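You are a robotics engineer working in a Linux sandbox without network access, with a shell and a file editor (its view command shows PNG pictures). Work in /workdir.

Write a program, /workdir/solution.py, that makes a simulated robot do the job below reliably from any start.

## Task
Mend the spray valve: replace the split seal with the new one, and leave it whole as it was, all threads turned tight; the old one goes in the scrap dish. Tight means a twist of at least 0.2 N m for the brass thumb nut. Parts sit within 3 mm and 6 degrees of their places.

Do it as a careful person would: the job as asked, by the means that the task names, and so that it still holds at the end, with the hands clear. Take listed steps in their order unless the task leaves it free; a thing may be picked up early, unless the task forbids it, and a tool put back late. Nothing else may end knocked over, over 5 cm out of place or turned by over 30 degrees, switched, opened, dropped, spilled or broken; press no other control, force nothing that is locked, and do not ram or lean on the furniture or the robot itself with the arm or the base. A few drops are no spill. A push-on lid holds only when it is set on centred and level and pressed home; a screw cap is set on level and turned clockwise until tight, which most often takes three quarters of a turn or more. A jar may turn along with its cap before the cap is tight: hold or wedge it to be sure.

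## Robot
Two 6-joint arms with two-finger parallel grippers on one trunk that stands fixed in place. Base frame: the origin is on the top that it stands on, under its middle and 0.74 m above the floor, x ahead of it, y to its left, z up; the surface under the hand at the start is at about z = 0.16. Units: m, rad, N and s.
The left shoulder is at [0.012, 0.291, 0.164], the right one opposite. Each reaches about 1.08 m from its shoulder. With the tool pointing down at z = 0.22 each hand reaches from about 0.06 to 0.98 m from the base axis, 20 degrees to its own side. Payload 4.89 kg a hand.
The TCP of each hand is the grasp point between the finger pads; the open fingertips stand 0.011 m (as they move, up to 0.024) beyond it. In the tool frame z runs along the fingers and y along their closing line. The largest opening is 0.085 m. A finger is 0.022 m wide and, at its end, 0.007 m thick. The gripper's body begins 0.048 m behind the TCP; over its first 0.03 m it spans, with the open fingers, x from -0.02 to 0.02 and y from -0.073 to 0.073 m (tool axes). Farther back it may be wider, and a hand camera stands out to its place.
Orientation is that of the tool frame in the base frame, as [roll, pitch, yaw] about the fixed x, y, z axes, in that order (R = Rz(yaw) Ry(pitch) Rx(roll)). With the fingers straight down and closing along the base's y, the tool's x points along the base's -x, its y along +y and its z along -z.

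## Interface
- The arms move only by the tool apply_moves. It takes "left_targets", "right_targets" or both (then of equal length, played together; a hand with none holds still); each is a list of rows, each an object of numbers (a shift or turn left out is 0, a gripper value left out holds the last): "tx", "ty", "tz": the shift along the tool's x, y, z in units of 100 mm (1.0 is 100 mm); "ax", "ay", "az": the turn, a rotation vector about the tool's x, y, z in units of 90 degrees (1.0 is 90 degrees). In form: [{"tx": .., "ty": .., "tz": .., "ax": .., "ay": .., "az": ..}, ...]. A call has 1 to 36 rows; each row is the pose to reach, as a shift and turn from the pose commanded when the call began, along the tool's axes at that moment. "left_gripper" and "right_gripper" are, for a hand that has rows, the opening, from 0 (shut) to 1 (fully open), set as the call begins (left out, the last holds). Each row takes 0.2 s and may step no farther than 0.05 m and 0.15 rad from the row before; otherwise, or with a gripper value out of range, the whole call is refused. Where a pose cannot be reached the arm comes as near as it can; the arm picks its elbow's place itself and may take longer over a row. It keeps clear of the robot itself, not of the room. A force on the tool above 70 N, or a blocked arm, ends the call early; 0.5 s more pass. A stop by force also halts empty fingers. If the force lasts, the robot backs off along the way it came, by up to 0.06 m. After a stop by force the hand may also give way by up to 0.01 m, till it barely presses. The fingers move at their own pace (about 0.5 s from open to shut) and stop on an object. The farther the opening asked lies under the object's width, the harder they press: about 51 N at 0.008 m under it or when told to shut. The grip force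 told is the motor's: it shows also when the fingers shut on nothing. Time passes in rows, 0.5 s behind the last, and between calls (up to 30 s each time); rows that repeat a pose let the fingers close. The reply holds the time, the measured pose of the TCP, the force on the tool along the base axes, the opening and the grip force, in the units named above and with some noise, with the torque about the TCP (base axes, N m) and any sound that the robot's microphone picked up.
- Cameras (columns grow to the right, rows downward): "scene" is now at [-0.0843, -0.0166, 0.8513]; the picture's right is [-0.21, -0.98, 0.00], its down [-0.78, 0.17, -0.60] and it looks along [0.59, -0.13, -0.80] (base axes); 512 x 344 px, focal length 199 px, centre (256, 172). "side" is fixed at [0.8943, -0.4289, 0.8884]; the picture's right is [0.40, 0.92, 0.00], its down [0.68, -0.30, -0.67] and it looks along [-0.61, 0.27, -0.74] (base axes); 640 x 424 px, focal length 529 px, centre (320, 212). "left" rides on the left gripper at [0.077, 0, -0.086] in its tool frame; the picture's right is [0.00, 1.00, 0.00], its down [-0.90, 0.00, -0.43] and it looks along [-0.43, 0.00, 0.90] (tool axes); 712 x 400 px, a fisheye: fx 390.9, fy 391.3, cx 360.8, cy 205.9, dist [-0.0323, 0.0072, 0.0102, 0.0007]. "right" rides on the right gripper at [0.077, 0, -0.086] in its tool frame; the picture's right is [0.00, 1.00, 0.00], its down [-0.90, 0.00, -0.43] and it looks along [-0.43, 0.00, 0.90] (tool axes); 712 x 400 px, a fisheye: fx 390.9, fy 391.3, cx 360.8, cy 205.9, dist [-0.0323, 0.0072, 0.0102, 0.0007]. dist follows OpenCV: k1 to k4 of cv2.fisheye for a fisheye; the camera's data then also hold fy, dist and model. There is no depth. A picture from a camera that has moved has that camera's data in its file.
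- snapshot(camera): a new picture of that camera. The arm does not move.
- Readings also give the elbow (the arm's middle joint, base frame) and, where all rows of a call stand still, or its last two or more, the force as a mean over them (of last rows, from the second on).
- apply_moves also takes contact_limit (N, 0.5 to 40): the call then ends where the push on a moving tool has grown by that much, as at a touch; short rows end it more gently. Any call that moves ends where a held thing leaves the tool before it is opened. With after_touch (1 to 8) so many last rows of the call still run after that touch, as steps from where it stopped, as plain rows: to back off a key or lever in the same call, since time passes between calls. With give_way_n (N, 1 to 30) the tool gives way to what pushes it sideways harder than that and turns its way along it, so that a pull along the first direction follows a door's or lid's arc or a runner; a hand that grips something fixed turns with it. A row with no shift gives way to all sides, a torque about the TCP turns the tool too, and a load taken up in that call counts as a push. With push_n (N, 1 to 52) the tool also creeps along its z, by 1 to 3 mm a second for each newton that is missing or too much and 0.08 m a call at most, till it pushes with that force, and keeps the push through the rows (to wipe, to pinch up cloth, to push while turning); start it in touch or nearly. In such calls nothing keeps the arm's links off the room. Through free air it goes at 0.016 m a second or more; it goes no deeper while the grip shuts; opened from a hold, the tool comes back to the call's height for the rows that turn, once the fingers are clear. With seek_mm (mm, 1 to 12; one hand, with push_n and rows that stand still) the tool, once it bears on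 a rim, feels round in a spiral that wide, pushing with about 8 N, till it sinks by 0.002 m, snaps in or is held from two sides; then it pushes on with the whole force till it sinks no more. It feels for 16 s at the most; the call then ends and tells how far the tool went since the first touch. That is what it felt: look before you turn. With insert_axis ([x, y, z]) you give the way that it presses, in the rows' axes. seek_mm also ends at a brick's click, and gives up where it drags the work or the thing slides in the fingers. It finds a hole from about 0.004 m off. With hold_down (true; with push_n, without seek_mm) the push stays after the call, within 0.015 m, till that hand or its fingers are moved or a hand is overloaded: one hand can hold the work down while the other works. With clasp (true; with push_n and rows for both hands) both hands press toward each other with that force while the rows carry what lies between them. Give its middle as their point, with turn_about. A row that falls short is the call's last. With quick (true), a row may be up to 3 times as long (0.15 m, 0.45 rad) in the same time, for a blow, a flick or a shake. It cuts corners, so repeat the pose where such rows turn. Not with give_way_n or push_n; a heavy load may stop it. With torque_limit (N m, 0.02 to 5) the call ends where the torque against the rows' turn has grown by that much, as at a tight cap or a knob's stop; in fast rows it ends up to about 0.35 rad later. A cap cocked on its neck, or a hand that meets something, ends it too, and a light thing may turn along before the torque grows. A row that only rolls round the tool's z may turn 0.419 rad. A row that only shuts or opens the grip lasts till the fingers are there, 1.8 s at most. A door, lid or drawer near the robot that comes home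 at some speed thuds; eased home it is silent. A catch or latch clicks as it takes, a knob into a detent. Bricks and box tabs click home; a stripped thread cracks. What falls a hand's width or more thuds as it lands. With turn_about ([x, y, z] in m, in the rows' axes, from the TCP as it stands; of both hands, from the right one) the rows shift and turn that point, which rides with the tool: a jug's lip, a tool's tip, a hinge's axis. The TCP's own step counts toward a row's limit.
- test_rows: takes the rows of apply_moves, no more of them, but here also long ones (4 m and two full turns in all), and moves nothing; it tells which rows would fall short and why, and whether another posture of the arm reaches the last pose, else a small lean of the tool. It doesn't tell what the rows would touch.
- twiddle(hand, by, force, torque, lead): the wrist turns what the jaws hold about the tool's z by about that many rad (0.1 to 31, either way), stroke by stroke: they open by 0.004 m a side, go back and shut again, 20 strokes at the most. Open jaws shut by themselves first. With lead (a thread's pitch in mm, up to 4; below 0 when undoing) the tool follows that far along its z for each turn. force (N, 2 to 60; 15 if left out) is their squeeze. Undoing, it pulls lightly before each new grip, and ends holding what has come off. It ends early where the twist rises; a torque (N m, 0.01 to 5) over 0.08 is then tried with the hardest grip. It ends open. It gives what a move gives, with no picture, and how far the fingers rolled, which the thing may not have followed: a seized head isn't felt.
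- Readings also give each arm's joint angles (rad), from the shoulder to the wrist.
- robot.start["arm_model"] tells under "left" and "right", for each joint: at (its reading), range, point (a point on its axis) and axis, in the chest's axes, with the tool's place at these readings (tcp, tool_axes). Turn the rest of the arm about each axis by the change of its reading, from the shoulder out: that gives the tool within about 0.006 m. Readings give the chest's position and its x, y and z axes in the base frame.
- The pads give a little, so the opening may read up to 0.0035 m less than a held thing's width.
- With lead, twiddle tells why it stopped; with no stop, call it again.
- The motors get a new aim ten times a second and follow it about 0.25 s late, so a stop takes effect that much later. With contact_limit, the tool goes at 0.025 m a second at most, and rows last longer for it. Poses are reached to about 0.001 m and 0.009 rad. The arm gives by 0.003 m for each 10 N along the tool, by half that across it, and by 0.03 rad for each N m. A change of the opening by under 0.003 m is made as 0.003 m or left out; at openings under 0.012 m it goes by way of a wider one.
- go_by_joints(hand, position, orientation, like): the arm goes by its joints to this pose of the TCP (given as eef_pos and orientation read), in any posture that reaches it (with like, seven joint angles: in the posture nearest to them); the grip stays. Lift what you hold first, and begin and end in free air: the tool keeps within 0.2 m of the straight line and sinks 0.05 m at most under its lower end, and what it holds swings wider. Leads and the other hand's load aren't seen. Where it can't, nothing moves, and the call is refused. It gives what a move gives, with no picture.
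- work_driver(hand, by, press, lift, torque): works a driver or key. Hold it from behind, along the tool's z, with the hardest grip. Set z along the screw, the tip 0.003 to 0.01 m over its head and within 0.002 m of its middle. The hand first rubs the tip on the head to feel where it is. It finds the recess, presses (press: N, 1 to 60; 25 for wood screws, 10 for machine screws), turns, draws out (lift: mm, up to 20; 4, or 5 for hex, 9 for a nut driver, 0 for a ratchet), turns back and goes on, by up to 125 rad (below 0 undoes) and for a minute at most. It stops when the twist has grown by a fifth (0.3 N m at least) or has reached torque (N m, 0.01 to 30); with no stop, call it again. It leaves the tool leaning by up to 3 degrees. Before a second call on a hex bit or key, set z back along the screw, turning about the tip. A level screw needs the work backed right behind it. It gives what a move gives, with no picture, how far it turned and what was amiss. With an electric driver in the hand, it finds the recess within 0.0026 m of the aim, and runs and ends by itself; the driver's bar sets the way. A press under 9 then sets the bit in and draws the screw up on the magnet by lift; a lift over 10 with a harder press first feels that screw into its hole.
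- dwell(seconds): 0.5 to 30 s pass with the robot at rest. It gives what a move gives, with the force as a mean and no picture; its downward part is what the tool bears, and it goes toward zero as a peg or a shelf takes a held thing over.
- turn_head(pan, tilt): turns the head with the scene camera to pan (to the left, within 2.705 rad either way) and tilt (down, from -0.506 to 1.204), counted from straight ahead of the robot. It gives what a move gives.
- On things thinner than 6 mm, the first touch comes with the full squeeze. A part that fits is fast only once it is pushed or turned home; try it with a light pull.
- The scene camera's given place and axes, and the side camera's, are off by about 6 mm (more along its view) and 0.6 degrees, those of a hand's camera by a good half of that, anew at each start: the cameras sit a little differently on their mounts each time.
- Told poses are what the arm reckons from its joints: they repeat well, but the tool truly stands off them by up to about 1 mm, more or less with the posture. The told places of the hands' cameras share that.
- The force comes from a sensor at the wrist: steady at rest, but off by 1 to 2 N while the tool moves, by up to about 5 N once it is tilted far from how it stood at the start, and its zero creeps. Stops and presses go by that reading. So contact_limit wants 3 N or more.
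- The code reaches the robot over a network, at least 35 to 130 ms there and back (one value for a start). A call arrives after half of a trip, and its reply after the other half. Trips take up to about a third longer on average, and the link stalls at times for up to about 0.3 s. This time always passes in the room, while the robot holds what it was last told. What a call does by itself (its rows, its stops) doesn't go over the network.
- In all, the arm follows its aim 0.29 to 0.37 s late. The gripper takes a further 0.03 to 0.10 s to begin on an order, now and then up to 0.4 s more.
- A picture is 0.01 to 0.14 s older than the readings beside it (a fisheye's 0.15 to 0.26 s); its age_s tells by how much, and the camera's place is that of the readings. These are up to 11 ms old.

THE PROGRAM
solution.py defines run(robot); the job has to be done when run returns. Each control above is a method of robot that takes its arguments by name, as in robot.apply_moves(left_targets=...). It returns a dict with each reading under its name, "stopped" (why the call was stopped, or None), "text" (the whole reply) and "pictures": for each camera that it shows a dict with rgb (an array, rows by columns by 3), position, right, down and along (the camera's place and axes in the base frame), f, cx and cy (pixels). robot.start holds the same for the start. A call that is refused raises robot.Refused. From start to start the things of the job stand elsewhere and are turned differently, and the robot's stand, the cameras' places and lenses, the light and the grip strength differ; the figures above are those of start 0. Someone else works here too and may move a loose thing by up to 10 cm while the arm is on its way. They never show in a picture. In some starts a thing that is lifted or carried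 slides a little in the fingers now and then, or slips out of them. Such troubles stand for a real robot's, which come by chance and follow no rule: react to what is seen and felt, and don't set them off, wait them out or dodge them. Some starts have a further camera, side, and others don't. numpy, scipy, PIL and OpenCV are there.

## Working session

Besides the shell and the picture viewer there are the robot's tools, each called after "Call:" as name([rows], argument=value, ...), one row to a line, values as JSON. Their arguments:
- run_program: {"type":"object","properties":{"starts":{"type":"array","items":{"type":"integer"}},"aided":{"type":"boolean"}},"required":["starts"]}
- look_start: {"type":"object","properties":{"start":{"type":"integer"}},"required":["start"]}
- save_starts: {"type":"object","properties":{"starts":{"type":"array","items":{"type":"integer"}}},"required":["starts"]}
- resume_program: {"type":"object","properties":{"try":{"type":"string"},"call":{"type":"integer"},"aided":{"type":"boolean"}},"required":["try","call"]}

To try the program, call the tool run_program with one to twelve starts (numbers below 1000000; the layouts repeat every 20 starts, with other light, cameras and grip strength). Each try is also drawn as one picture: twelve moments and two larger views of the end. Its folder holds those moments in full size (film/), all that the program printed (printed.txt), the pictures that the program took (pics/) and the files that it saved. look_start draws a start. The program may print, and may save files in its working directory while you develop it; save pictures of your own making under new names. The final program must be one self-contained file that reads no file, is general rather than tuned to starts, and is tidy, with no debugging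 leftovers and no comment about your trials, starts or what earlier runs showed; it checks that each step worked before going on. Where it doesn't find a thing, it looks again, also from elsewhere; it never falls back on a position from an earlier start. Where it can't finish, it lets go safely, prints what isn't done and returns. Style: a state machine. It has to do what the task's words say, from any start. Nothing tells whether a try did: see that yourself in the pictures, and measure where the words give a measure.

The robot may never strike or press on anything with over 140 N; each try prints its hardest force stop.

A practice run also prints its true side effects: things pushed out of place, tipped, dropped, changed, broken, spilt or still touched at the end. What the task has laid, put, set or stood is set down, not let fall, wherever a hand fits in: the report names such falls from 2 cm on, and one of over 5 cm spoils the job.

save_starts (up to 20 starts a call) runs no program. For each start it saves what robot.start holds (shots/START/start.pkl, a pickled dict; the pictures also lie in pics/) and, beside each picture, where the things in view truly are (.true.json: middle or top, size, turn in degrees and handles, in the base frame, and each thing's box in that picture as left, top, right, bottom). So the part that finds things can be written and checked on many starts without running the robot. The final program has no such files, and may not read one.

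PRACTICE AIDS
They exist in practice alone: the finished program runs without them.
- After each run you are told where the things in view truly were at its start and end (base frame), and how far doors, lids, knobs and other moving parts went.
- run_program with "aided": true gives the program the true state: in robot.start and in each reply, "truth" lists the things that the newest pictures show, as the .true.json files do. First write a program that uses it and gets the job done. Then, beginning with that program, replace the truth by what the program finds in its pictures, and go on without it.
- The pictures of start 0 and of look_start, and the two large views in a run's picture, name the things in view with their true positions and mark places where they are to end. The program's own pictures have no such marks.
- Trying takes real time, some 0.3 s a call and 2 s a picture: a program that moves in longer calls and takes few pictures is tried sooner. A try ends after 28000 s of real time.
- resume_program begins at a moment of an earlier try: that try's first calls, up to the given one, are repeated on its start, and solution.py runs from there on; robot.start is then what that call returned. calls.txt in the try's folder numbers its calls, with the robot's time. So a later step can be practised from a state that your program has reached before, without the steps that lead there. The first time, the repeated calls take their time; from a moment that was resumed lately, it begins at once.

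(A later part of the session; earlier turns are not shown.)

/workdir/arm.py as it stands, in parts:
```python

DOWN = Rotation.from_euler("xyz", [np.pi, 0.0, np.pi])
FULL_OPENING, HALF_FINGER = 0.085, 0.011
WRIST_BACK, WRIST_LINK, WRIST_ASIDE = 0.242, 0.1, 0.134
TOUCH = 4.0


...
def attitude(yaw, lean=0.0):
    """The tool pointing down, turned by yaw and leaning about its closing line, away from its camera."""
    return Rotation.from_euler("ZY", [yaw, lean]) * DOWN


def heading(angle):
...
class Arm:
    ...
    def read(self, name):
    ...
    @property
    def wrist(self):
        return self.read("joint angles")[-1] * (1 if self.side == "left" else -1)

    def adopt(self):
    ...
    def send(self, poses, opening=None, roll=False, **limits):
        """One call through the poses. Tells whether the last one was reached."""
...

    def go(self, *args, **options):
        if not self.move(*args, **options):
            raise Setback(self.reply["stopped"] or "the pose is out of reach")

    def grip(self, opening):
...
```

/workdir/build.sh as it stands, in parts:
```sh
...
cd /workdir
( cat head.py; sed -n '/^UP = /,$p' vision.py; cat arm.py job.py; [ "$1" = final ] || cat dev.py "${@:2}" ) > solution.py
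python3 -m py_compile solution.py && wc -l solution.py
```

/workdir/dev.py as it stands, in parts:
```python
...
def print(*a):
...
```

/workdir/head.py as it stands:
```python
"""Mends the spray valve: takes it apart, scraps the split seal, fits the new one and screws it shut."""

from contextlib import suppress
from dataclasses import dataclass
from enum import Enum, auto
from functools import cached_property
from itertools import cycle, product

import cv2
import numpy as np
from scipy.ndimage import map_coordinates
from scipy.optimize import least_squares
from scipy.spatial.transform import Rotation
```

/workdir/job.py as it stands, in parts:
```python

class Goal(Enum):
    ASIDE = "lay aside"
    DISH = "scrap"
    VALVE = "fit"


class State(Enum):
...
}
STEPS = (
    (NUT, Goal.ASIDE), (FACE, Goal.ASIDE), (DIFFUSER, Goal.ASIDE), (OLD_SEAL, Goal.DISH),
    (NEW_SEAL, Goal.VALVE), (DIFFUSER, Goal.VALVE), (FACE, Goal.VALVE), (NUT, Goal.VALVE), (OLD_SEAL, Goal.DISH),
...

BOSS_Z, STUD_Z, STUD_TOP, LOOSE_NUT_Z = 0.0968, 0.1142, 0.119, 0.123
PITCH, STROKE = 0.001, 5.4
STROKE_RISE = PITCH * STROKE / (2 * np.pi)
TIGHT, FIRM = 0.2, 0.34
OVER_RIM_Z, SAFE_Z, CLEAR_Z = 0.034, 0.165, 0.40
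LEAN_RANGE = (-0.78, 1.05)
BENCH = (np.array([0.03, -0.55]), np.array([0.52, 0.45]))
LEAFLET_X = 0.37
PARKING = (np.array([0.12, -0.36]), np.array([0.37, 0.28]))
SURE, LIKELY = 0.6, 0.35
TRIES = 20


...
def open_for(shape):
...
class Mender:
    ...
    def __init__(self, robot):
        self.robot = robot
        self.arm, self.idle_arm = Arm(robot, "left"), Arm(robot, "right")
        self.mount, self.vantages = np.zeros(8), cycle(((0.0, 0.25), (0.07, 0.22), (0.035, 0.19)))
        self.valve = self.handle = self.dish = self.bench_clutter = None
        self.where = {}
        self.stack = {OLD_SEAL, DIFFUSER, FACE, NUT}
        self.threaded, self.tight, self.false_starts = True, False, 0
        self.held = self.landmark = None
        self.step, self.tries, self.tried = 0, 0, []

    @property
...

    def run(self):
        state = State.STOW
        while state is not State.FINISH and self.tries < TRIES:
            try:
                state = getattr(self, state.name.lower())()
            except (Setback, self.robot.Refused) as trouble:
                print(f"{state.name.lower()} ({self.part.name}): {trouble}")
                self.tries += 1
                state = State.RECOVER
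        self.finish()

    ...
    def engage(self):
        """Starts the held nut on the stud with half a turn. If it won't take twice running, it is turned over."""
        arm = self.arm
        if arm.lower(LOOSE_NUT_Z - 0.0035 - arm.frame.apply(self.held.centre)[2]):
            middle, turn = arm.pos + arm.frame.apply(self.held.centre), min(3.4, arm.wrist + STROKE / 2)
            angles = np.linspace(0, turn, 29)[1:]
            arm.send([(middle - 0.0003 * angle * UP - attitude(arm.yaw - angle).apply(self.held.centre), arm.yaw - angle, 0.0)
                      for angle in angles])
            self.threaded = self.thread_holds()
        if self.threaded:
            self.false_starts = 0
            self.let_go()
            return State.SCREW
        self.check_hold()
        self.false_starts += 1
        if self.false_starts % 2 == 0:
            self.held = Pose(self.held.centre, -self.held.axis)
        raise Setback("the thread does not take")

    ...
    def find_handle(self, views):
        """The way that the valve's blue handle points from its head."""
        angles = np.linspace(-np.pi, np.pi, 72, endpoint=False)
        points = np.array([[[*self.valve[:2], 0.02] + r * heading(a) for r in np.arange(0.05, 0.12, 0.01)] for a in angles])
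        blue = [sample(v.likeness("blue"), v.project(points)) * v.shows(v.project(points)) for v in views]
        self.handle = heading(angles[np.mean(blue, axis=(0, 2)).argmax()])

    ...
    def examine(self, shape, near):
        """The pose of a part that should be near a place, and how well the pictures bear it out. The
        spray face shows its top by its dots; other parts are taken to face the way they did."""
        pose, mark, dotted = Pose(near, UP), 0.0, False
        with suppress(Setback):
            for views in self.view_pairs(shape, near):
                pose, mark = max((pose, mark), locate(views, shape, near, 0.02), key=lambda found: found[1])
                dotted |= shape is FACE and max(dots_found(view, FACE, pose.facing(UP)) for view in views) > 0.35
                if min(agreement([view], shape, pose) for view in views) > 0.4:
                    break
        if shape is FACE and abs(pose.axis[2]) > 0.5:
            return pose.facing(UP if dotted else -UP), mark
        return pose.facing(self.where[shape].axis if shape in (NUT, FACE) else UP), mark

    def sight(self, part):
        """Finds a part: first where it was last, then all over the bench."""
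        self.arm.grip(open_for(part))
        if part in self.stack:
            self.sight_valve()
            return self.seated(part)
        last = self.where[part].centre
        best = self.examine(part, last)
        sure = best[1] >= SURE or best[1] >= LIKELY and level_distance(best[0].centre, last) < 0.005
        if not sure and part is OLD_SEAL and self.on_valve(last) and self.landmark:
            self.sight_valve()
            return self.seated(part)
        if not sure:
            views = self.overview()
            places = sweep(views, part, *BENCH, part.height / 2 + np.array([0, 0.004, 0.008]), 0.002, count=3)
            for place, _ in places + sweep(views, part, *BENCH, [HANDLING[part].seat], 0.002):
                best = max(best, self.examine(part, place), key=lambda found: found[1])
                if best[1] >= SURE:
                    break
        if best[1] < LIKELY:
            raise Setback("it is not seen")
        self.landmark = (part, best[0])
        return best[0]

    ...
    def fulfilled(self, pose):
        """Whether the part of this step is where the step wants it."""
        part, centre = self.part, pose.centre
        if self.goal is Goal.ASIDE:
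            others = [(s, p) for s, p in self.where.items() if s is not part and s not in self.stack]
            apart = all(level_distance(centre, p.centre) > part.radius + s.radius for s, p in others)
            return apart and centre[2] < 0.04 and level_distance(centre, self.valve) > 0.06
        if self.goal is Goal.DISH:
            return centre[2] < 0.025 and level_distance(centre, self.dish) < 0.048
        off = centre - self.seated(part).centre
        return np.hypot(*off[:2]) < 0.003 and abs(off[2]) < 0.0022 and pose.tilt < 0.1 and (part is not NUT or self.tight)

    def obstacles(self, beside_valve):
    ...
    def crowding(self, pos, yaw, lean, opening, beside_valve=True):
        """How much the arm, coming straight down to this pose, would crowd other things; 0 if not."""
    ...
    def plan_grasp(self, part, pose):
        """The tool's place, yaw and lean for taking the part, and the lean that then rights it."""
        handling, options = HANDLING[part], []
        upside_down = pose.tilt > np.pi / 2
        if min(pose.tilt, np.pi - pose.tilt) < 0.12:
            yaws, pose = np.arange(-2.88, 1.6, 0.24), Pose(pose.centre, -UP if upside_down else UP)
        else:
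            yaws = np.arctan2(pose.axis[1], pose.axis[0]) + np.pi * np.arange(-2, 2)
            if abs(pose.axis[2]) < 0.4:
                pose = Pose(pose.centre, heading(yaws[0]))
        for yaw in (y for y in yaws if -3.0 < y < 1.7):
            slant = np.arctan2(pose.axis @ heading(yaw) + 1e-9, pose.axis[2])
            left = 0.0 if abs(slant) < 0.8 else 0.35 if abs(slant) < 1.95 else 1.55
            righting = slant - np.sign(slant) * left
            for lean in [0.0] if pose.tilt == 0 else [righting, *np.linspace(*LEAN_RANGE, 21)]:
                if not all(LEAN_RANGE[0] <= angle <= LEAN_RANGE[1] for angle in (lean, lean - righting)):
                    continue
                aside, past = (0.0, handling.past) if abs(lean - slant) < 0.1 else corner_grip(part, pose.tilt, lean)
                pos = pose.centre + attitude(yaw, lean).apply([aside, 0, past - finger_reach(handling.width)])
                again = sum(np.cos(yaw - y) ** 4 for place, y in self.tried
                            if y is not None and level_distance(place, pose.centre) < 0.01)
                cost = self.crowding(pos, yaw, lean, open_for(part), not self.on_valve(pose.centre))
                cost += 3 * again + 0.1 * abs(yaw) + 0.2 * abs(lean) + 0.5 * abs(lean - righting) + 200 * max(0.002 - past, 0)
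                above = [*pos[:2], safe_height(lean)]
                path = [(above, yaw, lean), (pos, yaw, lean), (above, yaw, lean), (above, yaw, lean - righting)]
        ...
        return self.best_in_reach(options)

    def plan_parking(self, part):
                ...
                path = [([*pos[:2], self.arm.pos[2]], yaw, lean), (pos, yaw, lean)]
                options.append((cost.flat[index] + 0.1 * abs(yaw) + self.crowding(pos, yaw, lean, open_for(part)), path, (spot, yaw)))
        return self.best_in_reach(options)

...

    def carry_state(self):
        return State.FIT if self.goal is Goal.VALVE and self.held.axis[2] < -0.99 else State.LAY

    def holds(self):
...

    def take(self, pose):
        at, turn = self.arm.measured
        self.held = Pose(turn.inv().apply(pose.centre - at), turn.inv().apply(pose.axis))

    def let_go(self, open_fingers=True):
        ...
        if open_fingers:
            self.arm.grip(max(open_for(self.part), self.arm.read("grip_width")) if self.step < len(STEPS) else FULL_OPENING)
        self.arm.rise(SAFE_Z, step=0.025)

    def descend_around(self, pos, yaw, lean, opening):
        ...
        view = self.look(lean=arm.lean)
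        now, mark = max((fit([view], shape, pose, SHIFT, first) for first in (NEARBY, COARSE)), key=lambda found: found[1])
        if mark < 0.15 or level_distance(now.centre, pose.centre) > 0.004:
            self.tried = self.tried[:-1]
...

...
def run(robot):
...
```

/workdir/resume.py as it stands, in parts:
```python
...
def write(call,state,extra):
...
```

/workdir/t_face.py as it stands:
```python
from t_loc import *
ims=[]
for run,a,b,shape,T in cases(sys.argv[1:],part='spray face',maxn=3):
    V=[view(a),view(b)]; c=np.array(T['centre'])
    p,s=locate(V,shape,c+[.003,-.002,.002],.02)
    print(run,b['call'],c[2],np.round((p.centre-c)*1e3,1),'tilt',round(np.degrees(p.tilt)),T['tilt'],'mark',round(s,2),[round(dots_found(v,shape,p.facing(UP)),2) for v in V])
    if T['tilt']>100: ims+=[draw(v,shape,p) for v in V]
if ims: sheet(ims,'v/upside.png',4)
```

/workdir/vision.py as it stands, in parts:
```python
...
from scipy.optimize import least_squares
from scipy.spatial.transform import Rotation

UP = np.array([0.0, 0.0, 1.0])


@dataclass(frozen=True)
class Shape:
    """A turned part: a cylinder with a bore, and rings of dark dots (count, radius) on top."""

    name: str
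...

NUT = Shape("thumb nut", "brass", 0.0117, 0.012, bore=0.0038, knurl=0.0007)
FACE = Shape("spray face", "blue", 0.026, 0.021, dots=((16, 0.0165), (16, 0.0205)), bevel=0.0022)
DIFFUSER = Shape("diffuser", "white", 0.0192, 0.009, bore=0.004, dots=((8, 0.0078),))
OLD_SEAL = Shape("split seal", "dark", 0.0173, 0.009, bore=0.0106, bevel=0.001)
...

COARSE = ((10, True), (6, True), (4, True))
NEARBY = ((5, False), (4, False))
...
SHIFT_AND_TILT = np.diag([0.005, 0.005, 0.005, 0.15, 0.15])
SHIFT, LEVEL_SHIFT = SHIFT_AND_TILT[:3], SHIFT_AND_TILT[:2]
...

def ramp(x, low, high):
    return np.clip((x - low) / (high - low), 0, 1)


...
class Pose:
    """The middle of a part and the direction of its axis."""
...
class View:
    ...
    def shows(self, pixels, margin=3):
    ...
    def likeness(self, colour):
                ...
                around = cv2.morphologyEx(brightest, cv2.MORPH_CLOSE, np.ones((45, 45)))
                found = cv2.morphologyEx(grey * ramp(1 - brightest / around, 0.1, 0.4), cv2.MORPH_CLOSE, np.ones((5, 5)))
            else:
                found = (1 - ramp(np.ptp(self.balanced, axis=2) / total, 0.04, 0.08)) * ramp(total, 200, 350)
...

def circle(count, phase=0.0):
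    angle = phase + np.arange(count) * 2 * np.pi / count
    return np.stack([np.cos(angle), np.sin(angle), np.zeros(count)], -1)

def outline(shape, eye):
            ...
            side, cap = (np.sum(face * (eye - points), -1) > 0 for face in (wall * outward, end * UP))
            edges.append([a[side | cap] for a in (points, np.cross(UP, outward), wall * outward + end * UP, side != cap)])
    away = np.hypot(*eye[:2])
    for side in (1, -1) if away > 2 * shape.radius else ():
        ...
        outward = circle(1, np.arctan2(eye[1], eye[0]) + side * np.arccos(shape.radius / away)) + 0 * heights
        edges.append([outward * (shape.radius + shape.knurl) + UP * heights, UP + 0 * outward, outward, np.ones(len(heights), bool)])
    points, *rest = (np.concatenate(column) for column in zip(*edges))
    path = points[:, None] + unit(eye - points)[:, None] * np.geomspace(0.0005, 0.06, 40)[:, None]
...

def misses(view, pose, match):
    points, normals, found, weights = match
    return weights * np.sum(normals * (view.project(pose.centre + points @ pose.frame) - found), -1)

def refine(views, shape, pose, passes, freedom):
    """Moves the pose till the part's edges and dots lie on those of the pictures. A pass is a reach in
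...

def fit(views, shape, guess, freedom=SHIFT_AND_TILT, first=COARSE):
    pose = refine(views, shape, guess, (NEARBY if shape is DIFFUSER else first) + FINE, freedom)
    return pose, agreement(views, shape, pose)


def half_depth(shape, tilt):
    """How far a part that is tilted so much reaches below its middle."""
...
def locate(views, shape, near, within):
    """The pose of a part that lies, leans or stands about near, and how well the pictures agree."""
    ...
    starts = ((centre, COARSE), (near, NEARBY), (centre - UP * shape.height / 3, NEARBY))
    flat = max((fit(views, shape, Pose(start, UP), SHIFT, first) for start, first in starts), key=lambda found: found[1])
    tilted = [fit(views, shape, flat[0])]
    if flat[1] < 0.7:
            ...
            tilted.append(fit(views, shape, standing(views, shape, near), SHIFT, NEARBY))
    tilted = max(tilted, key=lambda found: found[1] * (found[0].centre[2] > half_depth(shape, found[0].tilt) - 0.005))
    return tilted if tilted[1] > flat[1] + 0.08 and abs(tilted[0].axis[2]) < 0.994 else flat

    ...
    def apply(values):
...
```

```bash
cd /workdir; python3 - <<'E'
def edit(path, pairs):
    s=open(path).read()
    for a,b in pairs:
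        assert s.count(a)==1, (path,a,s.count(a))
        s=s.replace(a,b)
    open(path,'w').write(s)

edit('head.py',[('''"""Mends the spray valve: takes it apart, scraps the split seal, fits the new one and screws it shut."""
''','''"""Mends the spray valve: takes it apart, scraps the split seal, fits the new one and screws it shut.

The left arm does the job and sees by its hand camera. Lengths are in m, angles in rad, places in the
base frame, where the bench is at z = 0.
"""
'''),('import Rotation\n\n','import Rotation\n\n# ======== Seeing: the parts as models, and finding them in pictures\n\n')])

edit('vision.py',[
('''                found = cv2.morphologyEx(grey * ramp(1 - brightest / around, 0.1, 0.4), cv2.MORPH_CLOSE, np.ones((5, 5)))
''','''                darker = grey * ramp(1 - brightest / around, 0.1, 0.4)
                found = cv2.morphologyEx(darker, cv2.MORPH_CLOSE, np.ones((5, 5)))
'''),
('''            edges.append([a[side | cap] for a in (points, np.cross(UP, outward), wall * outward + end * UP, side != cap)])
''','''            edge = (points, np.cross(UP, outward), wall * outward + end * UP, side != cap)
            edges.append([column[side | cap] for column in edge])
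'''),
('''        edges.append([outward * (shape.radius + shape.knurl) + UP * heights, UP + 0 * outward, outward, np.ones(len(heights), bool)])
''','''        points = outward * (shape.radius + shape.knurl) + UP * heights
        edges.append([points, UP + 0 * outward, outward, np.ones(len(heights), bool)])
'''),
('''    flat = max((fit(views, shape, Pose(start, UP), SHIFT, first) for start, first in starts), key=lambda found: found[1])
''','''    flat = best_fit(fit(views, shape, Pose(start, UP), SHIFT, first) for start, first in starts)
'''),
('''    tilted = max(tilted, key=lambda found: found[1] * (found[0].centre[2] > half_depth(shape, found[0].tilt) - 0.005))
''','''    tilted = best_fit((pose, mark * (pose.centre[2] > half_depth(shape, pose.tilt) - 0.005)) for pose, mark in tilted)
'''),
('''def fit(views, shape, guess, freedom=SHIFT_AND_TILT, first=COARSE):
''','''def fit(views, shape, guess, freedom=SHIFT_AND_TILT, first=COARSE):
    """The part's pose near a guess, and its mark: how well the pictures agree."""
'''),
('''def half_depth(shape, tilt):''','''def best_fit(fits):
    return max(fits, key=lambda found: found[1])


def half_depth(shape, tilt):'''),
('''def misses(view, pose, match):
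''','''def misses(view, pose, match):
    """By how many pixels, weighted, the matched points miss when the part has this pose."""
'''),
('''COARSE = ((10, True)''','''# Passes and freedoms for refine().
COARSE = ((10, True)'''),
('''def ramp(x, low, high):
''','''def ramp(x, low, high):
    """0 up to low, 1 from high on, and rising evenly between."""
'''),
('''def circle(count, phase=0.0):
''','''def circle(count, phase=0.0):
    """Level unit vectors, evenly spread round."""
'''),
('''    """A turned part: a cylinder with a bore, and rings of dark dots (count, radius) on top."""
''','''    """A turned part: a cylinder with a bore, and rings of dark dots (count, radius) on top. Of a part
    that is not whole, only the top shows."""
'''),
])

edit('arm.py',[
('''

DOWN = Rotation''','''

# ======== Moving: one arm, commanded in the base frame

DOWN = Rotation'''),
('WRIST_BACK, WRIST_LINK, WRIST_ASIDE = 0.242, 0.1, 0.134\n','WRIST_BACK, WRIST_LINK, WRIST_ASIDE = 0.242, 0.1, 0.134  # the wrist\'s three links, from the TCP back\n'),
('TOUCH = 4.0\n','TOUCH = 4.0  # N\n'),
('''"""The tool pointing down, turned by yaw and leaning about its closing line, away from its camera."""''','''"""The tool pointing down, turned by yaw and leaning about its closing line."""'''),
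('''    def wrist(self):
''','''    def wrist(self):
        """The last joint's angle, counted the same way as yaw."""
'''),
('''    def go(self, *args, **options):
''','''    def go(self, *args, **options):
        """A move that has to get there."""
'''),
])

edit('job.py',[
('''

class Goal(Enum):''','''

# ======== The job


class Goal(Enum):'''),
('''STEPS = (
''','''# The last step makes sure that the split seal is still in the dish.
STEPS = (
'''),
('''BOSS_Z, STUD_Z, STUD_TOP, LOOSE_NUT_Z = 0.0968, 0.1142, 0.119, 0.123
PITCH, STROKE = 0.001, 5.4
STROKE_RISE = PITCH * STROKE / (2 * np.pi)
TIGHT, FIRM = 0.2, 0.34
OVER_RIM_Z, SAFE_Z, CLEAR_Z = 0.034, 0.165, 0.40
LEAN_RANGE = (-0.78, 1.05)
BENCH = (np.array([0.03, -0.55]), np.array([0.52, 0.45]))
LEAFLET_X = 0.37
PARKING = (np.array([0.12, -0.36]), np.array([0.37, 0.28]))
SURE, LIKELY = 0.6, 0.35
TRIES = 20
''','''BOSS_Z, STUD_Z, STUD_TOP, LOOSE_NUT_Z = 0.0968, 0.1142, 0.119, 0.123  # heights on the valve
PITCH, STROKE = 0.001, 5.4  # the thread's pitch, and one roll of the wrist
STROKE_RISE = PITCH * STROKE / (2 * np.pi)
TIGHT, FIRM = 0.2, 0.34  # N m: the twist that the nut needs, and the one aimed for
OVER_RIM_Z, SAFE_Z, CLEAR_Z = 0.034, 0.165, 0.40  # travel heights: over the dish, the valve and everything
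LEAN_RANGE = (-0.78, 1.05)
BENCH = (np.array([0.03, -0.55]), np.array([0.52, 0.45]))  # corners of the area that is searched
PARKING = (np.array([0.12, -0.36]), np.array([0.37, 0.28]))  # corners of the area where parts are laid aside
LEAFLET_X = 0.37  # the leaflet leans back from beyond this line
SURE, LIKELY = 0.6, 0.35  # marks of a fit
TRIES = 20  # for each step
'''),
('''            arm.send([(middle - 0.0003 * angle * UP - attitude(arm.yaw - angle).apply(self.held.centre), arm.yaw - angle, 0.0)
                      for angle in angles])
''','''            arm.send([(middle - 0.0003 * angle * UP - attitude(yaw).apply(self.held.centre), yaw, 0.0)
                      for angle, yaw in zip(angles, arm.yaw - angles)])
'''),
('''        points = np.array([[[*self.valve[:2], 0.02] + r * heading(a) for r in np.arange(0.05, 0.12, 0.01)] for a in angles])
''','''        radii = np.arange(0.05, 0.12, 0.01)
        points = np.array([[[*self.valve[:2], 0.02] + r * heading(a) for r in radii] for a in angles])
'''),
('''        return np.hypot(*off[:2]) < 0.003 and abs(off[2]) < 0.0022 and pose.tilt < 0.1 and (part is not NUT or self.tight)
''','''        sits = np.hypot(*off[:2]) < 0.003 and abs(off[2]) < 0.0022 and pose.tilt < 0.1
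        return sits and (part is not NUT or self.tight)
'''),
('''                cost += 3 * again + 0.1 * abs(yaw) + 0.2 * abs(lean) + 0.5 * abs(lean - righting) + 200 * max(0.002 - past, 0)
''','''                cost += 3 * again + 200 * max(0.002 - past, 0)
                cost += 0.1 * abs(yaw) + 0.2 * abs(lean) + 0.5 * abs(lean - righting)
'''),
('''                options.append((cost.flat[index] + 0.1 * abs(yaw) + self.crowding(pos, yaw, lean, open_for(part)), path, (spot, yaw)))
''','''                crowding = self.crowding(pos, yaw, lean, open_for(part))
                options.append((cost.flat[index] + 0.1 * abs(yaw) + crowding, path, (spot, yaw)))
'''),
('''            self.arm.grip(max(open_for(self.part), self.arm.read("grip_width")) if self.step < len(STEPS) else FULL_OPENING)
''','''            opening = open_for(self.part) if self.step < len(STEPS) else FULL_OPENING
            self.arm.grip(max(opening, self.arm.read("grip_width")))
'''),
('''        now, mark = max((fit([view], shape, pose, SHIFT, first) for first in (NEARBY, COARSE)), key=lambda found: found[1])
''','''        now, mark = best_fit(fit([view], shape, pose, SHIFT, first) for first in (NEARBY, COARSE))
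'''),
('''                pose, mark = max((pose, mark), locate(views, shape, near, 0.02), key=lambda found: found[1])
''','''                pose, mark = best_fit([(pose, mark), locate(views, shape, near, 0.02)])
'''),
('''                best = max(best, self.examine(part, place), key=lambda found: found[1])
''','''                best = best_fit([best, self.examine(part, place)])
'''),
('''        self.where = {}
        self.stack = {OLD_SEAL, DIFFUSER, FACE, NUT}
        self.threaded, self.tight, self.false_starts = True, False, 0
        self.held = self.landmark = None
        self.step, self.tries, self.tried = 0, 0, []
''','''        self.where = {}  # each part's last known pose
        self.stack = {OLD_SEAL, DIFFUSER, FACE, NUT}  # the parts that sit on the valve
        self.threaded, self.tight, self.false_starts = True, False, 0
        self.held = None  # the pose of the held part in the tool's axes
        self.landmark = None  # a shape and its pose, to tell whether the goal moved while the hand came down
        self.step, self.tries = 0, 0
        self.tried = []  # this step's grasps (place, yaw) and spots (place, None), not to be repeated
'''),
('''    def run(self):
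        state = State.STOW
''','''    def run(self):
        """Each state is the method of its name, and returns the next state."""
        state = State.STOW
'''),
('''    def carry_state(self):
''','''    def carry_state(self):
        """A part is fitted only if it is held upright; else it is laid down to be taken afresh."""
'''),
('''    def take(self, pose):
''','''    def take(self, pose):
        """Notes that the part at this pose is now held."""
'''),
('''            left = 0.0 if abs(slant) < 0.8 else 0.35 if abs(slant) < 1.95 else 1.55
            righting = slant - np.sign(slant) * left
''','''            remaining = 0.0 if abs(slant) < 0.8 else 0.35 if abs(slant) < 1.95 else 1.55
            righting = slant - np.sign(slant) * remaining
'''),
('''        """The tool's place, yaw and lean for taking the part, and the lean that then rights it."""
''','''        """The tool's place, yaw and lean for taking the part, and the lean that then rights it. A part
        that is upside down is righted in two goes, by way of its side."""
'''),
])
E
./build.sh final; awk 'length>120' solution.py; sed -n '/^# ======== Moving/,+12p;/^# ======== The job/,+62p' solution.py; python3 t_face.py 025_start100 025_start104 | cut -c1-100; python3 t_stand.py 2>&1 | tail -8
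```

```text
1292 solution.py
# ======== Moving: one arm, commanded in the base frame

DOWN = Rotation.from_euler("xyz", [np.pi, 0.0, np.pi])
FULL_OPENING, HALF_FINGER = 0.085, 0.011
WRIST_BACK, WRIST_LINK, WRIST_ASIDE = 0.242, 0.1, 0.134  # the wrist's three links, from the TCP back
TOUCH = 4.0  # N


class Setback(Exception):
    """A step did not work out; the job goes on by looking again."""


def attitude(yaw, lean=0.0):
# ======== The job


class Goal(Enum):
    ASIDE = "lay aside"
    DISH = "scrap"
    VALVE = "fit"


class State(Enum):
    STOW = auto()
    SURVEY = auto()
    FIND = auto()
    GRASP = auto()
    UNSCREW = auto()
    LAY = auto()
    FIT = auto()
    ENGAGE = auto()
    SCREW = auto()
    RECOVER = auto()
    FINISH = auto()


@dataclass(frozen=True)
class Handling:
    seat: float  # height of the part's middle on the valve
    width: float  # opening of the fingers when they hold it
    squeeze: float  # opening to ask for
    past: float  # how far the fingertips go past its middle


HANDLING = {
    NUT: Handling(0.117, 0.025, 0.012, 0.004),
    FACE: Handling(0.1005, 0.051, 0.047, 0.005),
    DIFFUSER: Handling(0.1035, 0.038, 0.034, 0.0028),
    OLD_SEAL: Handling(0.0945, 0.025, 0.025, 0.003),
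    NEW_SEAL: Handling(0.0945, 0.029, 0.029, 0.003),
}
# The last step makes sure that the split seal is still in the dish.
STEPS = (
    (NUT, Goal.ASIDE), (FACE, Goal.ASIDE), (DIFFUSER, Goal.ASIDE), (OLD_SEAL, Goal.DISH),
    (NEW_SEAL, Goal.VALVE), (DIFFUSER, Goal.VALVE), (FACE, Goal.VALVE), (NUT, Goal.VALVE), (OLD_SEAL, Goal.DISH),
)
SOFT = (OLD_SEAL, NEW_SEAL)

BOSS_Z, STUD_Z, STUD_TOP, LOOSE_NUT_Z = 0.0968, 0.1142, 0.119, 0.123  # heights on the valve
PITCH, STROKE = 0.001, 5.4  # the thread's pitch, and one roll of the wrist
STROKE_RISE = PITCH * STROKE / (2 * np.pi)
TIGHT, FIRM = 0.2, 0.34  # N m: the twist that the nut needs, and the one aimed for
OVER_RIM_Z, SAFE_Z, CLEAR_Z = 0.034, 0.165, 0.40  # travel heights: over the dish, the valve and everything
LEAN_RANGE = (-0.78, 1.05)
BENCH = (np.array([0.03, -0.55]), np.array([0.52, 0.45]))  # corners of the area that is searched
PARKING = (np.array([0.12, -0.36]), np.array([0.37, 0.28]))  # corners of the area where parts are laid aside
LEAFLET_X = 0.37  # the leaflet leans back from beyond this line
SURE, LIKELY = 0.6, 0.35  # marks of a fit
TRIES = 20  # for each step


def level_distance(a, b):
    return float(np.linalg.norm(a[:2] - b[:2]))


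def safe_height(lean):
020_start14 449 [237.  -1.   8.] [252.8   9.5  18.1] 0 0.1 [0.2, 0.318, 0.019] 2.1
020_start14 453 [237.  -1.   8.] [237.    1.3   9.6] 0 0.14 [0.2, 0.318, 0.019] 2.2
020_start14 461 [251. 109.   8.] [253.8 115.2  22.5] 0 0.0 [0.2, 0.318, 0.019] 1.0
020_start14 465 [250. 109.   8.] [261.8  91.7  26.1] 0 0.01 [0.2, 0.318, 0.019] 1.8
020_start14 487 [203. 298.   8.] [198.9 317.9  18.5] 90 0.53 [0.2, 0.318, 0.019] 2.0
020_start14 492 [224.  45.   8.] [237.2  30.7  29.2] 0 0.18 [0.2, 0.318, 0.019] 2.1
020_start14 496 [225.  46.   8.] [236.1  49.3   2.6] 0 0.18 [0.2, 0.318, 0.019] 1.9
019_start14 949 [ 200. -181.    8.] [ 200.1 -183.2   12.6] 90 0.43 [0.201, -0.184, 0.012] 1.9
```

Call:
run_program(starts=[20000,21002,22005,23011,24013,25016,26017,27018,28019,29004,30008,31015], aided=false)

```text
start 20000: the program ran to its end; ended at 590 s after 351 calls; force stops 0; side effects: none; picture: runs/028_start20000/film.png
truly, at the start (base frame, m): clamped spray valve middle [0.287, -0.062, 0.059], turned -106.0 degrees; new seal middle [0.27, -0.272, 0.013], turned 149.0 degrees; spray face middle [0.271, -0.115, 0.1], turned -106.0 degrees; brass thumb nut middle [0.271, -0.115, 0.117], turned -106.0 degrees; spv scrap top [0.325, 0.146, 0.004], turned -123.0 degrees; spray valve leaflet middle [0.519, -0.076, 0.133], turned -90.0 degrees; spares board middle [0.306, -0.274, 0.004], turned -81.0 degrees; scrap dish middle [0.325, 0.146, 0.013], turned -123.0 degrees
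truly, at the end (base frame, m): clamped spray valve middle [0.286, -0.062, 0.059], turned -106.0 degrees; new seal middle [0.269, -0.115, 0.094], turned 147.0 degrees; spray face middle [0.269, -0.115, 0.101], turned -106.0 degrees; brass thumb nut middle [0.27, -0.115, 0.117], turned 168.0 degrees; split seal middle [0.325, 0.146, 0.009], turned -154.0 degrees; spv scrap top [0.326, 0.146, 0.004], turned -123.0 degrees; scrap dish middle [0.326, 0.146, 0.013], turned -123.0 degrees; spray valve leaflet middle [0.519, -0.076, 0.133], turned -90.0 degrees
The nut is tightened to 0.36 N m.
The valve is mended and the split seal is in the dish.

start 21002: the program ran to its end; ended at 620 s after 352 calls; force stops 0; side effects: none; picture: runs/028_start21002/film.png
truly, at the start (base frame, m): clamped spray valve middle [0.283, -0.09, 0.059], turned -68.0 degrees; new seal middle [0.296, -0.354, 0.013], turned -87.0 degrees; spray face middle [0.304, -0.141, 0.1], turned -68.0 degrees; brass thumb nut middle [0.304, -0.141, 0.117], turned -68.0 degrees; spv scrap top [0.229, 0.104, 0.004], turned -81.0 degrees; spray valve leaflet middle [0.519, -0.137, 0.133], turned -85.0 degrees
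truly, at the end (base frame, m): clamped spray valve middle [0.283, -0.091, 0.059], turned -68.0 degrees; new seal middle [0.303, -0.142, 0.094], turned -88.0 degrees; spray face middle [0.302, -0.142, 0.101], turned -68.0 degrees; brass thumb nut middle [0.303, -0.142, 0.117], turned -158.0 degrees; split seal middle [0.23, 0.104, 0.009], turned -26.0 degrees; spv scrap top [0.229, 0.104, 0.004], turned -81.0 degrees; scrap dish middle [0.229, 0.104, 0.013], turned -81.0 degrees; spray valve leaflet middle [0.519, -0.137, 0.133], turned -85.0 degrees
The nut is tightened to 0.38 N m.
The valve is mended and the split seal is in the dish.

start 22005: the program ran to its end; ended at 605 s after 354 calls; force stops 0; side effects: none; picture: runs/028_start22005/film.png
truly, at the start (base frame, m): clamped spray valve middle [0.294, 0.028, 0.059], turned -93.0 degrees; new seal middle [0.256, -0.233, 0.013], turned -95.0 degrees; spray face middle [0.292, -0.027, 0.1], turned -93.0 degrees; brass thumb nut middle [0.292, -0.027, 0.117], turned -93.0 degrees; spv scrap top [0.257, 0.26, 0.004], turned -84.0 degrees; spray valve leaflet middle [0.516, -0.086, 0.133], turned -85.0 degrees; spares board middle [0.288, -0.197, 0.004], turned -89.0 degrees; yellow bowl middle [0.93, 0.44, 0.189], turned -90.0 degrees
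truly, at the end (base frame, m): clamped spray valve middle [0.294, 0.027, 0.059], turned -93.0 degrees; new seal middle [0.291, -0.028, 0.094], turned -96.0 degrees; spray face middle [0.29, -0.028, 0.101], turned -93.0 degrees; brass thumb nut middle [0.291, -0.027, 0.117], turned 161.0 degrees; split seal middle [0.258, 0.261, 0.009], turned -139.0 degrees; spv scrap top [0.257, 0.26, 0.004], turned -84.0 degrees; scrap dish middle [0.257, 0.26, 0.013], turned -84.0 degrees
The nut is tightened to 0.40 N m.
The valve is mended and the split seal is in the dish.

start 23011: the program ran to its end; ended at 602 s after 360 calls; force stops 0; side effects: none; picture: runs/028_start23011/film.png
truly, at the start (base frame, m): clamped spray valve middle [0.23, 0.017, 0.059], turned -128.0 degrees; new seal middle [0.287, -0.139, 0.013], turned 69.0 degrees; spray face middle [0.196, -0.026, 0.1], turned -128.0 degrees; brass thumb nut middle [0.196, -0.026, 0.117], turned -128.0 degrees; spv scrap top [0.361, 0.253, 0.004], turned -78.0 degrees; spray valve leaflet middle [0.543, -0.115, 0.133], turned -92.0 degrees; scrap dish middle [0.361, 0.253, 0.013], turned -78.0 degrees; spares board middle [0.312, -0.208, 0.004], turned -112.0 degrees
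truly, at the end (base frame, m): clamped spray valve middle [0.229, 0.017, 0.059], turned -129.0 degrees; new seal middle [0.194, -0.025, 0.094], turned 69.0 degrees; spray face middle [0.195, -0.025, 0.101], turned -128.0 degrees; brass thumb nut middle [0.195, -0.025, 0.117], turned 142.0 degrees; split seal middle [0.36, 0.253, 0.009], turned -129.0 degrees; spv scrap top [0.361, 0.253, 0.004], turned -78.0 degrees; scrap dish middle [0.361, 0.253, 0.013], turned -78.0 degrees
The nut is tightened to 0.37 N m.
The valve is mended and the split seal is in the dish.

start 24013: the program ran to its end; ended at 711 s after 417 calls; force stops 0; side effects: none; picture: runs/028_start24013/film.png
truly, at the start (base frame, m): clamped spray valve middle [0.205, -0.016, 0.059], turned -54.0 degrees; new seal middle [0.304, -0.2, 0.013], turned -174.0 degrees; spray face middle [0.237, -0.061, 0.1], turned -54.0 degrees; brass thumb nut middle [0.237, -0.061, 0.117], turned -54.0 degrees; spv scrap top [0.334, 0.226, 0.004], turned -99.0 degrees; spray valve leaflet middle [0.556, -0.164, 0.133], turned -94.0 degrees; scrap dish middle [0.334, 0.226, 0.013], turned -99.0 degrees
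truly, at the end (base frame, m): clamped spray valve middle [0.205, -0.016, 0.059], turned -54.0 degrees; new seal middle [0.237, -0.061, 0.094], turned 171.0 degrees; spray face middle [0.237, -0.061, 0.1], turned -69.0 degrees; brass thumb nut middle [0.237, -0.061, 0.117], turned 104.0 degrees; split seal middle [0.333, 0.227, 0.009], turned -53.0 degrees; spv scrap top [0.334, 0.226, 0.004], turned -99.0 degrees; scrap dish middle [0.334, 0.226, 0.013], turned -99.0 degrees
grasp (new seal): it has been moved
The nut is tightened to 0.40 N m.
The valve is mended and the split seal is in the dish.

start 25016: the program ran to its end; ended at 685 s after 393 calls; force stops 0; side effects: none; picture: runs/028_start25016/film.png
truly, at the start (base frame, m): clamped spray valve middle [0.201, 0.046, 0.059], turned -45.0 degrees; new seal middle [0.362, -0.155, 0.013], turned 94.0 degrees; spray face middle [0.24, 0.007, 0.1], turned -45.0 degrees; brass thumb nut middle [0.24, 0.007, 0.117], turned -45.0 degrees; spv scrap top [0.364, 0.269, 0.004], turned -90.0 degrees; spray valve leaflet middle [0.563, -0.107, 0.133], turned -89.0 degrees; spares board middle [0.347, -0.194, 0.004], turned -77.0 degrees; yellow bowl middle [0.98, 0.44, 0.189], turned -90.0 degrees; scrap dish middle [0.364, 0.269, 0.013], turned -90.0 degrees; blue mug middle [1.05, 0.214, 0.206], turned -90.0 degrees
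truly, at the end (base frame, m): clamped spray valve middle [0.201, 0.046, 0.059], turned -45.0 degrees; new seal middle [0.239, 0.007, 0.094], turned 94.0 degrees; spray face middle [0.24, 0.007, 0.101], turned -43.0 degrees; brass thumb nut middle [0.239, 0.007, 0.117], turned -169.0 degrees; split seal middle [0.363, 0.269, 0.009], turned -36.0 degrees; spv scrap top [0.364, 0.269, 0.004], turned -89.0 degrees; scrap dish middle [0.364, 0.269, 0.013], turned -89.0 degrees
lay (thumb nut): stopped in row 6 (left hand): the held thing left the tool; the commanded pose is now the measured one
The nut is tightened to 0.43 N m.
The valve is mended and the split seal is in the dish.

start 26017: the program ran to its end; ended at 651 s after 386 calls; force stops 0; side effects: none; picture: runs/028_start26017/film.png
truly, at the start (base frame, m): clamped spray valve middle [0.196, -0.014, 0.059], turned -102.0 degrees; new seal middle [0.3, -0.281, 0.013], turned 110.0 degrees; spray face middle [0.185, -0.068, 0.1], turned -102.0 degrees; brass thumb nut middle [0.185, -0.068, 0.117], turned -102.0 degrees; spv scrap top [0.372, 0.2, 0.004], turned -114.0 degrees; spray valve leaflet middle [0.57, -0.134, 0.133], turned -95.0 degrees; scrap dish middle [0.372, 0.2, 0.013], turned -114.0 degrees; spares board middle [0.352, -0.264, 0.004], turned -93.0 degrees
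truly, at the end (base frame, m): clamped spray valve middle [0.196, -0.014, 0.059], turned -102.0 degrees; new seal middle [0.184, -0.069, 0.094], turned 108.0 degrees; spray face middle [0.185, -0.069, 0.101], turned -100.0 degrees; brass thumb nut middle [0.184, -0.068, 0.117], turned 168.0 degrees; split seal middle [0.373, 0.201, 0.009], turned -104.0 degrees; spv scrap top [0.372, 0.2, 0.004], turned -114.0 degrees; scrap dish middle [0.372, 0.2, 0.013], turned -114.0 degrees; spray valve leaflet middle [0.57, -0.134, 0.133], turned -95.0 degrees
grasp (spray face): it has been moved
The nut is tightened to 0.36 N m.
The valve is mended and the split seal is in the dish.

start 27018: the program ran to its end; ended at 613 s after 369 calls; force stops 0; side effects: none; picture: runs/028_start27018/film.png
truly, at the start (base frame, m): clamped spray valve middle [0.196, -0.061, 0.059], turned -121.0 degrees; new seal middle [0.24, -0.342, 0.013], turned 145.0 degrees; spray face middle [0.167, -0.108, 0.1], turned -121.0 degrees; brass thumb nut middle [0.167, -0.108, 0.117], turned -121.0 degrees; spv scrap top [0.31, 0.155, 0.004], turned -92.0 degrees; spray valve leaflet middle [0.507, -0.085, 0.133], turned -95.0 degrees; green t-shirt middle [0.342, -0.828, 0.044], its own corners (two of the hem, then the upper outer ends) [[0.247, -0.837, 0.005], [0.352, -0.808, 0.002], [0.261, -0.957, 0.012], [0.272, -0.768, 0.001]], the middle of its top edge [0.453, -0.86, 0.005], 12% lying open; scrap dish middle [0.31, 0.155, 0.013], turned -92.0 degrees
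truly, at the end (base frame, m): clamped spray valve middle [0.195, -0.061, 0.059], turned -122.0 degrees; new seal middle [0.166, -0.108, 0.094], turned 134.0 degrees; spray face middle [0.166, -0.107, 0.1], turned -144.0 degrees; brass thumb nut middle [0.166, -0.108, 0.117], turned 74.0 degrees; split seal middle [0.31, 0.155, 0.009], turned -120.0 degrees; spv scrap top [0.31, 0.155, 0.004], turned -92.0 degrees; scrap dish middle [0.31, 0.155, 0.013], turned -92.0 degrees; spray valve leaflet middle [0.507, -0.085, 0.133], turned -95.0 degrees
The nut is tightened to 0.38 N m.
The valve is mended and the split seal is in the dish.

start 28019: the program ran to its end; ended at 906 s after 494 calls; force stops 0; side effects: none; picture: runs/028_start28019/film.png
truly, at the start (base frame, m): clamped spray valve middle [0.238, -0.039, 0.059], turned -74.0 degrees; new seal middle [0.386, -0.251, 0.013], turned -162.0 degrees; spray face middle [0.254, -0.092, 0.1], turned -74.0 degrees; brass thumb nut middle [0.254, -0.092, 0.117], turned -74.0 degrees; spv scrap top [0.364, 0.193, 0.004], turned -86.0 degrees; spray valve leaflet middle [0.56, -0.151, 0.133], turned -91.0 degrees; scrap dish middle [0.364, 0.193, 0.013], turned -86.0 degrees; spares board middle [0.342, -0.254, 0.004], turned -88.0 degrees
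truly, at the end (base frame, m): clamped spray valve middle [0.238, -0.039, 0.059], turned -74.0 degrees; new seal middle [0.254, -0.091, 0.094], turned -151.0 degrees; spray face middle [0.254, -0.092, 0.101], turned -75.0 degrees; brass thumb nut middle [0.254, -0.092, 0.117], turned -159.0 degrees; split seal middle [0.364, 0.196, 0.009], turned -64.0 degrees; spv scrap top [0.363, 0.197, 0.004], turned -87.0 degrees; scrap dish middle [0.363, 0.197, 0.013], turned -87.0 degrees
lay (split seal): stopped in row 19 (left hand): the held thing left the tool; the commanded pose is now the measured one
grasp (split seal): something is in the way of the fingers
grasp (new seal): it has been moved
The nut is tightened to 0.39 N m.
The valve is mended and the split seal is in the dish.

start 29004: the program ran to its end; ended at 612 s after 383 calls; force stops 0; side effects: none; picture: runs/028_start29004/film.png
truly, at the start (base frame, m): clamped spray valve middle [0.232, -0.077, 0.059], turned -109.0 degrees; new seal middle [0.283, -0.312, 0.013], turned 100.0 degrees; spray face middle [0.214, -0.129, 0.1], turned -109.0 degrees; brass thumb nut middle [0.214, -0.129, 0.117], turned -109.0 degrees; spv scrap top [0.346, 0.133, 0.004], turned -109.0 degrees; spray valve leaflet middle [0.552, -0.105, 0.133], turned -93.0 degrees; scrap dish middle [0.346, 0.133, 0.013], turned -109.0 degrees; spares board middle [0.34, -0.3, 0.004], turned -90.0 degrees
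truly, at the end (base frame, m): clamped spray valve middle [0.231, -0.077, 0.059], turned -109.0 degrees; new seal middle [0.213, -0.129, 0.094], turned 90.0 degrees; spray face middle [0.213, -0.129, 0.1], turned -135.0 degrees; brass thumb nut middle [0.213, -0.128, 0.117], turned 80.0 degrees; split seal middle [0.347, 0.134, 0.009], turned -108.0 degrees; spv scrap top [0.346, 0.133, 0.004], turned -109.0 degrees; scrap dish middle [0.346, 0.133, 0.013], turned -109.0 degrees; spray valve leaflet middle [0.552, -0.105, 0.133], turned -93.0 degrees
The nut is tightened to 0.42 N m.
The valve is mended and the split seal is in the dish.

start 30008: the program ran to its end; ended at 619 s after 363 calls; force stops 0; side effects: none; picture: runs/028_start30008/film.png
truly, at the start (base frame, m): clamped spray valve middle [0.171, -0.096, 0.059], turned -143.0 degrees; new seal middle [0.199, -0.323, 0.013], turned -143.0 degrees; spray face middle [0.127, -0.129, 0.1], turned -143.0 degrees; brass thumb nut middle [0.127, -0.129, 0.117], turned -143.0 degrees; spv scrap top [0.207, 0.103, 0.004], turned -86.0 degrees; spray valve leaflet middle [0.464, -0.15, 0.133], turned -89.0 degrees; scrap dish middle [0.207, 0.103, 0.013], turned -86.0 degrees; green t-shirt middle [0.292, -0.827, 0.044], its own corners (two of the hem, then the upper outer ends) [[0.197, -0.837, 0.005], [0.302, -0.808, 0.002], [0.211, -0.957, 0.012], [0.222, -0.768, 0.001]], the middle of its top edge [0.403, -0.86, 0.005], 12% lying open
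truly, at the end (base frame, m): clamped spray valve middle [0.17, -0.095, 0.059], turned -143.0 degrees; new seal middle [0.126, -0.129, 0.094], turned -143.0 degrees; spray face middle [0.127, -0.128, 0.101], turned -142.0 degrees; brass thumb nut middle [0.126, -0.128, 0.117], turned 129.0 degrees; split seal middle [0.208, 0.103, 0.009], turned -144.0 degrees; spv scrap top [0.207, 0.103, 0.004], turned -86.0 degrees; scrap dish middle [0.207, 0.103, 0.013], turned -86.0 degrees; spray valve leaflet middle [0.464, -0.15, 0.133], turned -89.0 degrees
The nut is tightened to 0.38 N m.
The valve is mended and the split seal is in the dish.

start 31015: the program ran to its end; ended at 852 s after 474 calls; force stops 0; side effects: none; picture: runs/028_start31015/film.png
truly, at the start (base frame, m): clamped spray valve middle [0.325, 0.035, 0.059], turned -76.0 degrees; new seal middle [0.339, -0.121, 0.01], turned 115.0 degrees; spray face middle [0.339, -0.018, 0.1], turned -76.0 degrees; brass thumb nut middle [0.339, -0.018, 0.117], turned -76.0 degrees; spv scrap top [0.339, 0.268, 0.004], turned -81.0 degrees; spray valve leaflet middle [0.554, -0.033, 0.133], turned -91.0 degrees; scrap dish middle [0.339, 0.268, 0.013], turned -81.0 degrees; spares board middle [0.312, -0.195, 0.004], turned -97.0 degrees
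truly, at the end (base frame, m): clamped spray valve middle [0.324, 0.035, 0.059], turned -76.0 degrees; new seal middle [0.338, -0.019, 0.094], turned 75.0 degrees; spray face middle [0.337, -0.019, 0.1], turned -108.0 degrees; brass thumb nut middle [0.338, -0.018, 0.117], turned 60.0 degrees; split seal middle [0.338, 0.267, 0.009], turned -73.0 degrees; spv scrap top [0.339, 0.268, 0.004], turned -81.0 degrees; scrap dish middle [0.339, 0.268, 0.013], turned -81.0 degrees; spray valve leaflet middle [0.554, -0.033, 0.133], turned -91.0 degrees
fit (new seal): it is no longer in the fingers
The nut is tightened to 0.41 N m.
The valve is mended and the split seal is in the dish.
```

```bash
cd /workdir && wc -l solution.py && python -c "import ast;ast.parse(open('solution.py').read());print('ok')" && grep -n "open(\|truth\|pickle\|imwrite" solution.py | head; ls runs | tail -14
```

```text
1292 solution.py
ok
027_start8010
027_start9008
028_start20000
028_start21002
028_start22005
028_start23011
028_start24013
028_start25016
028_start26017
028_start27018
028_start28019
028_start29004
028_start30008
028_start31015
```

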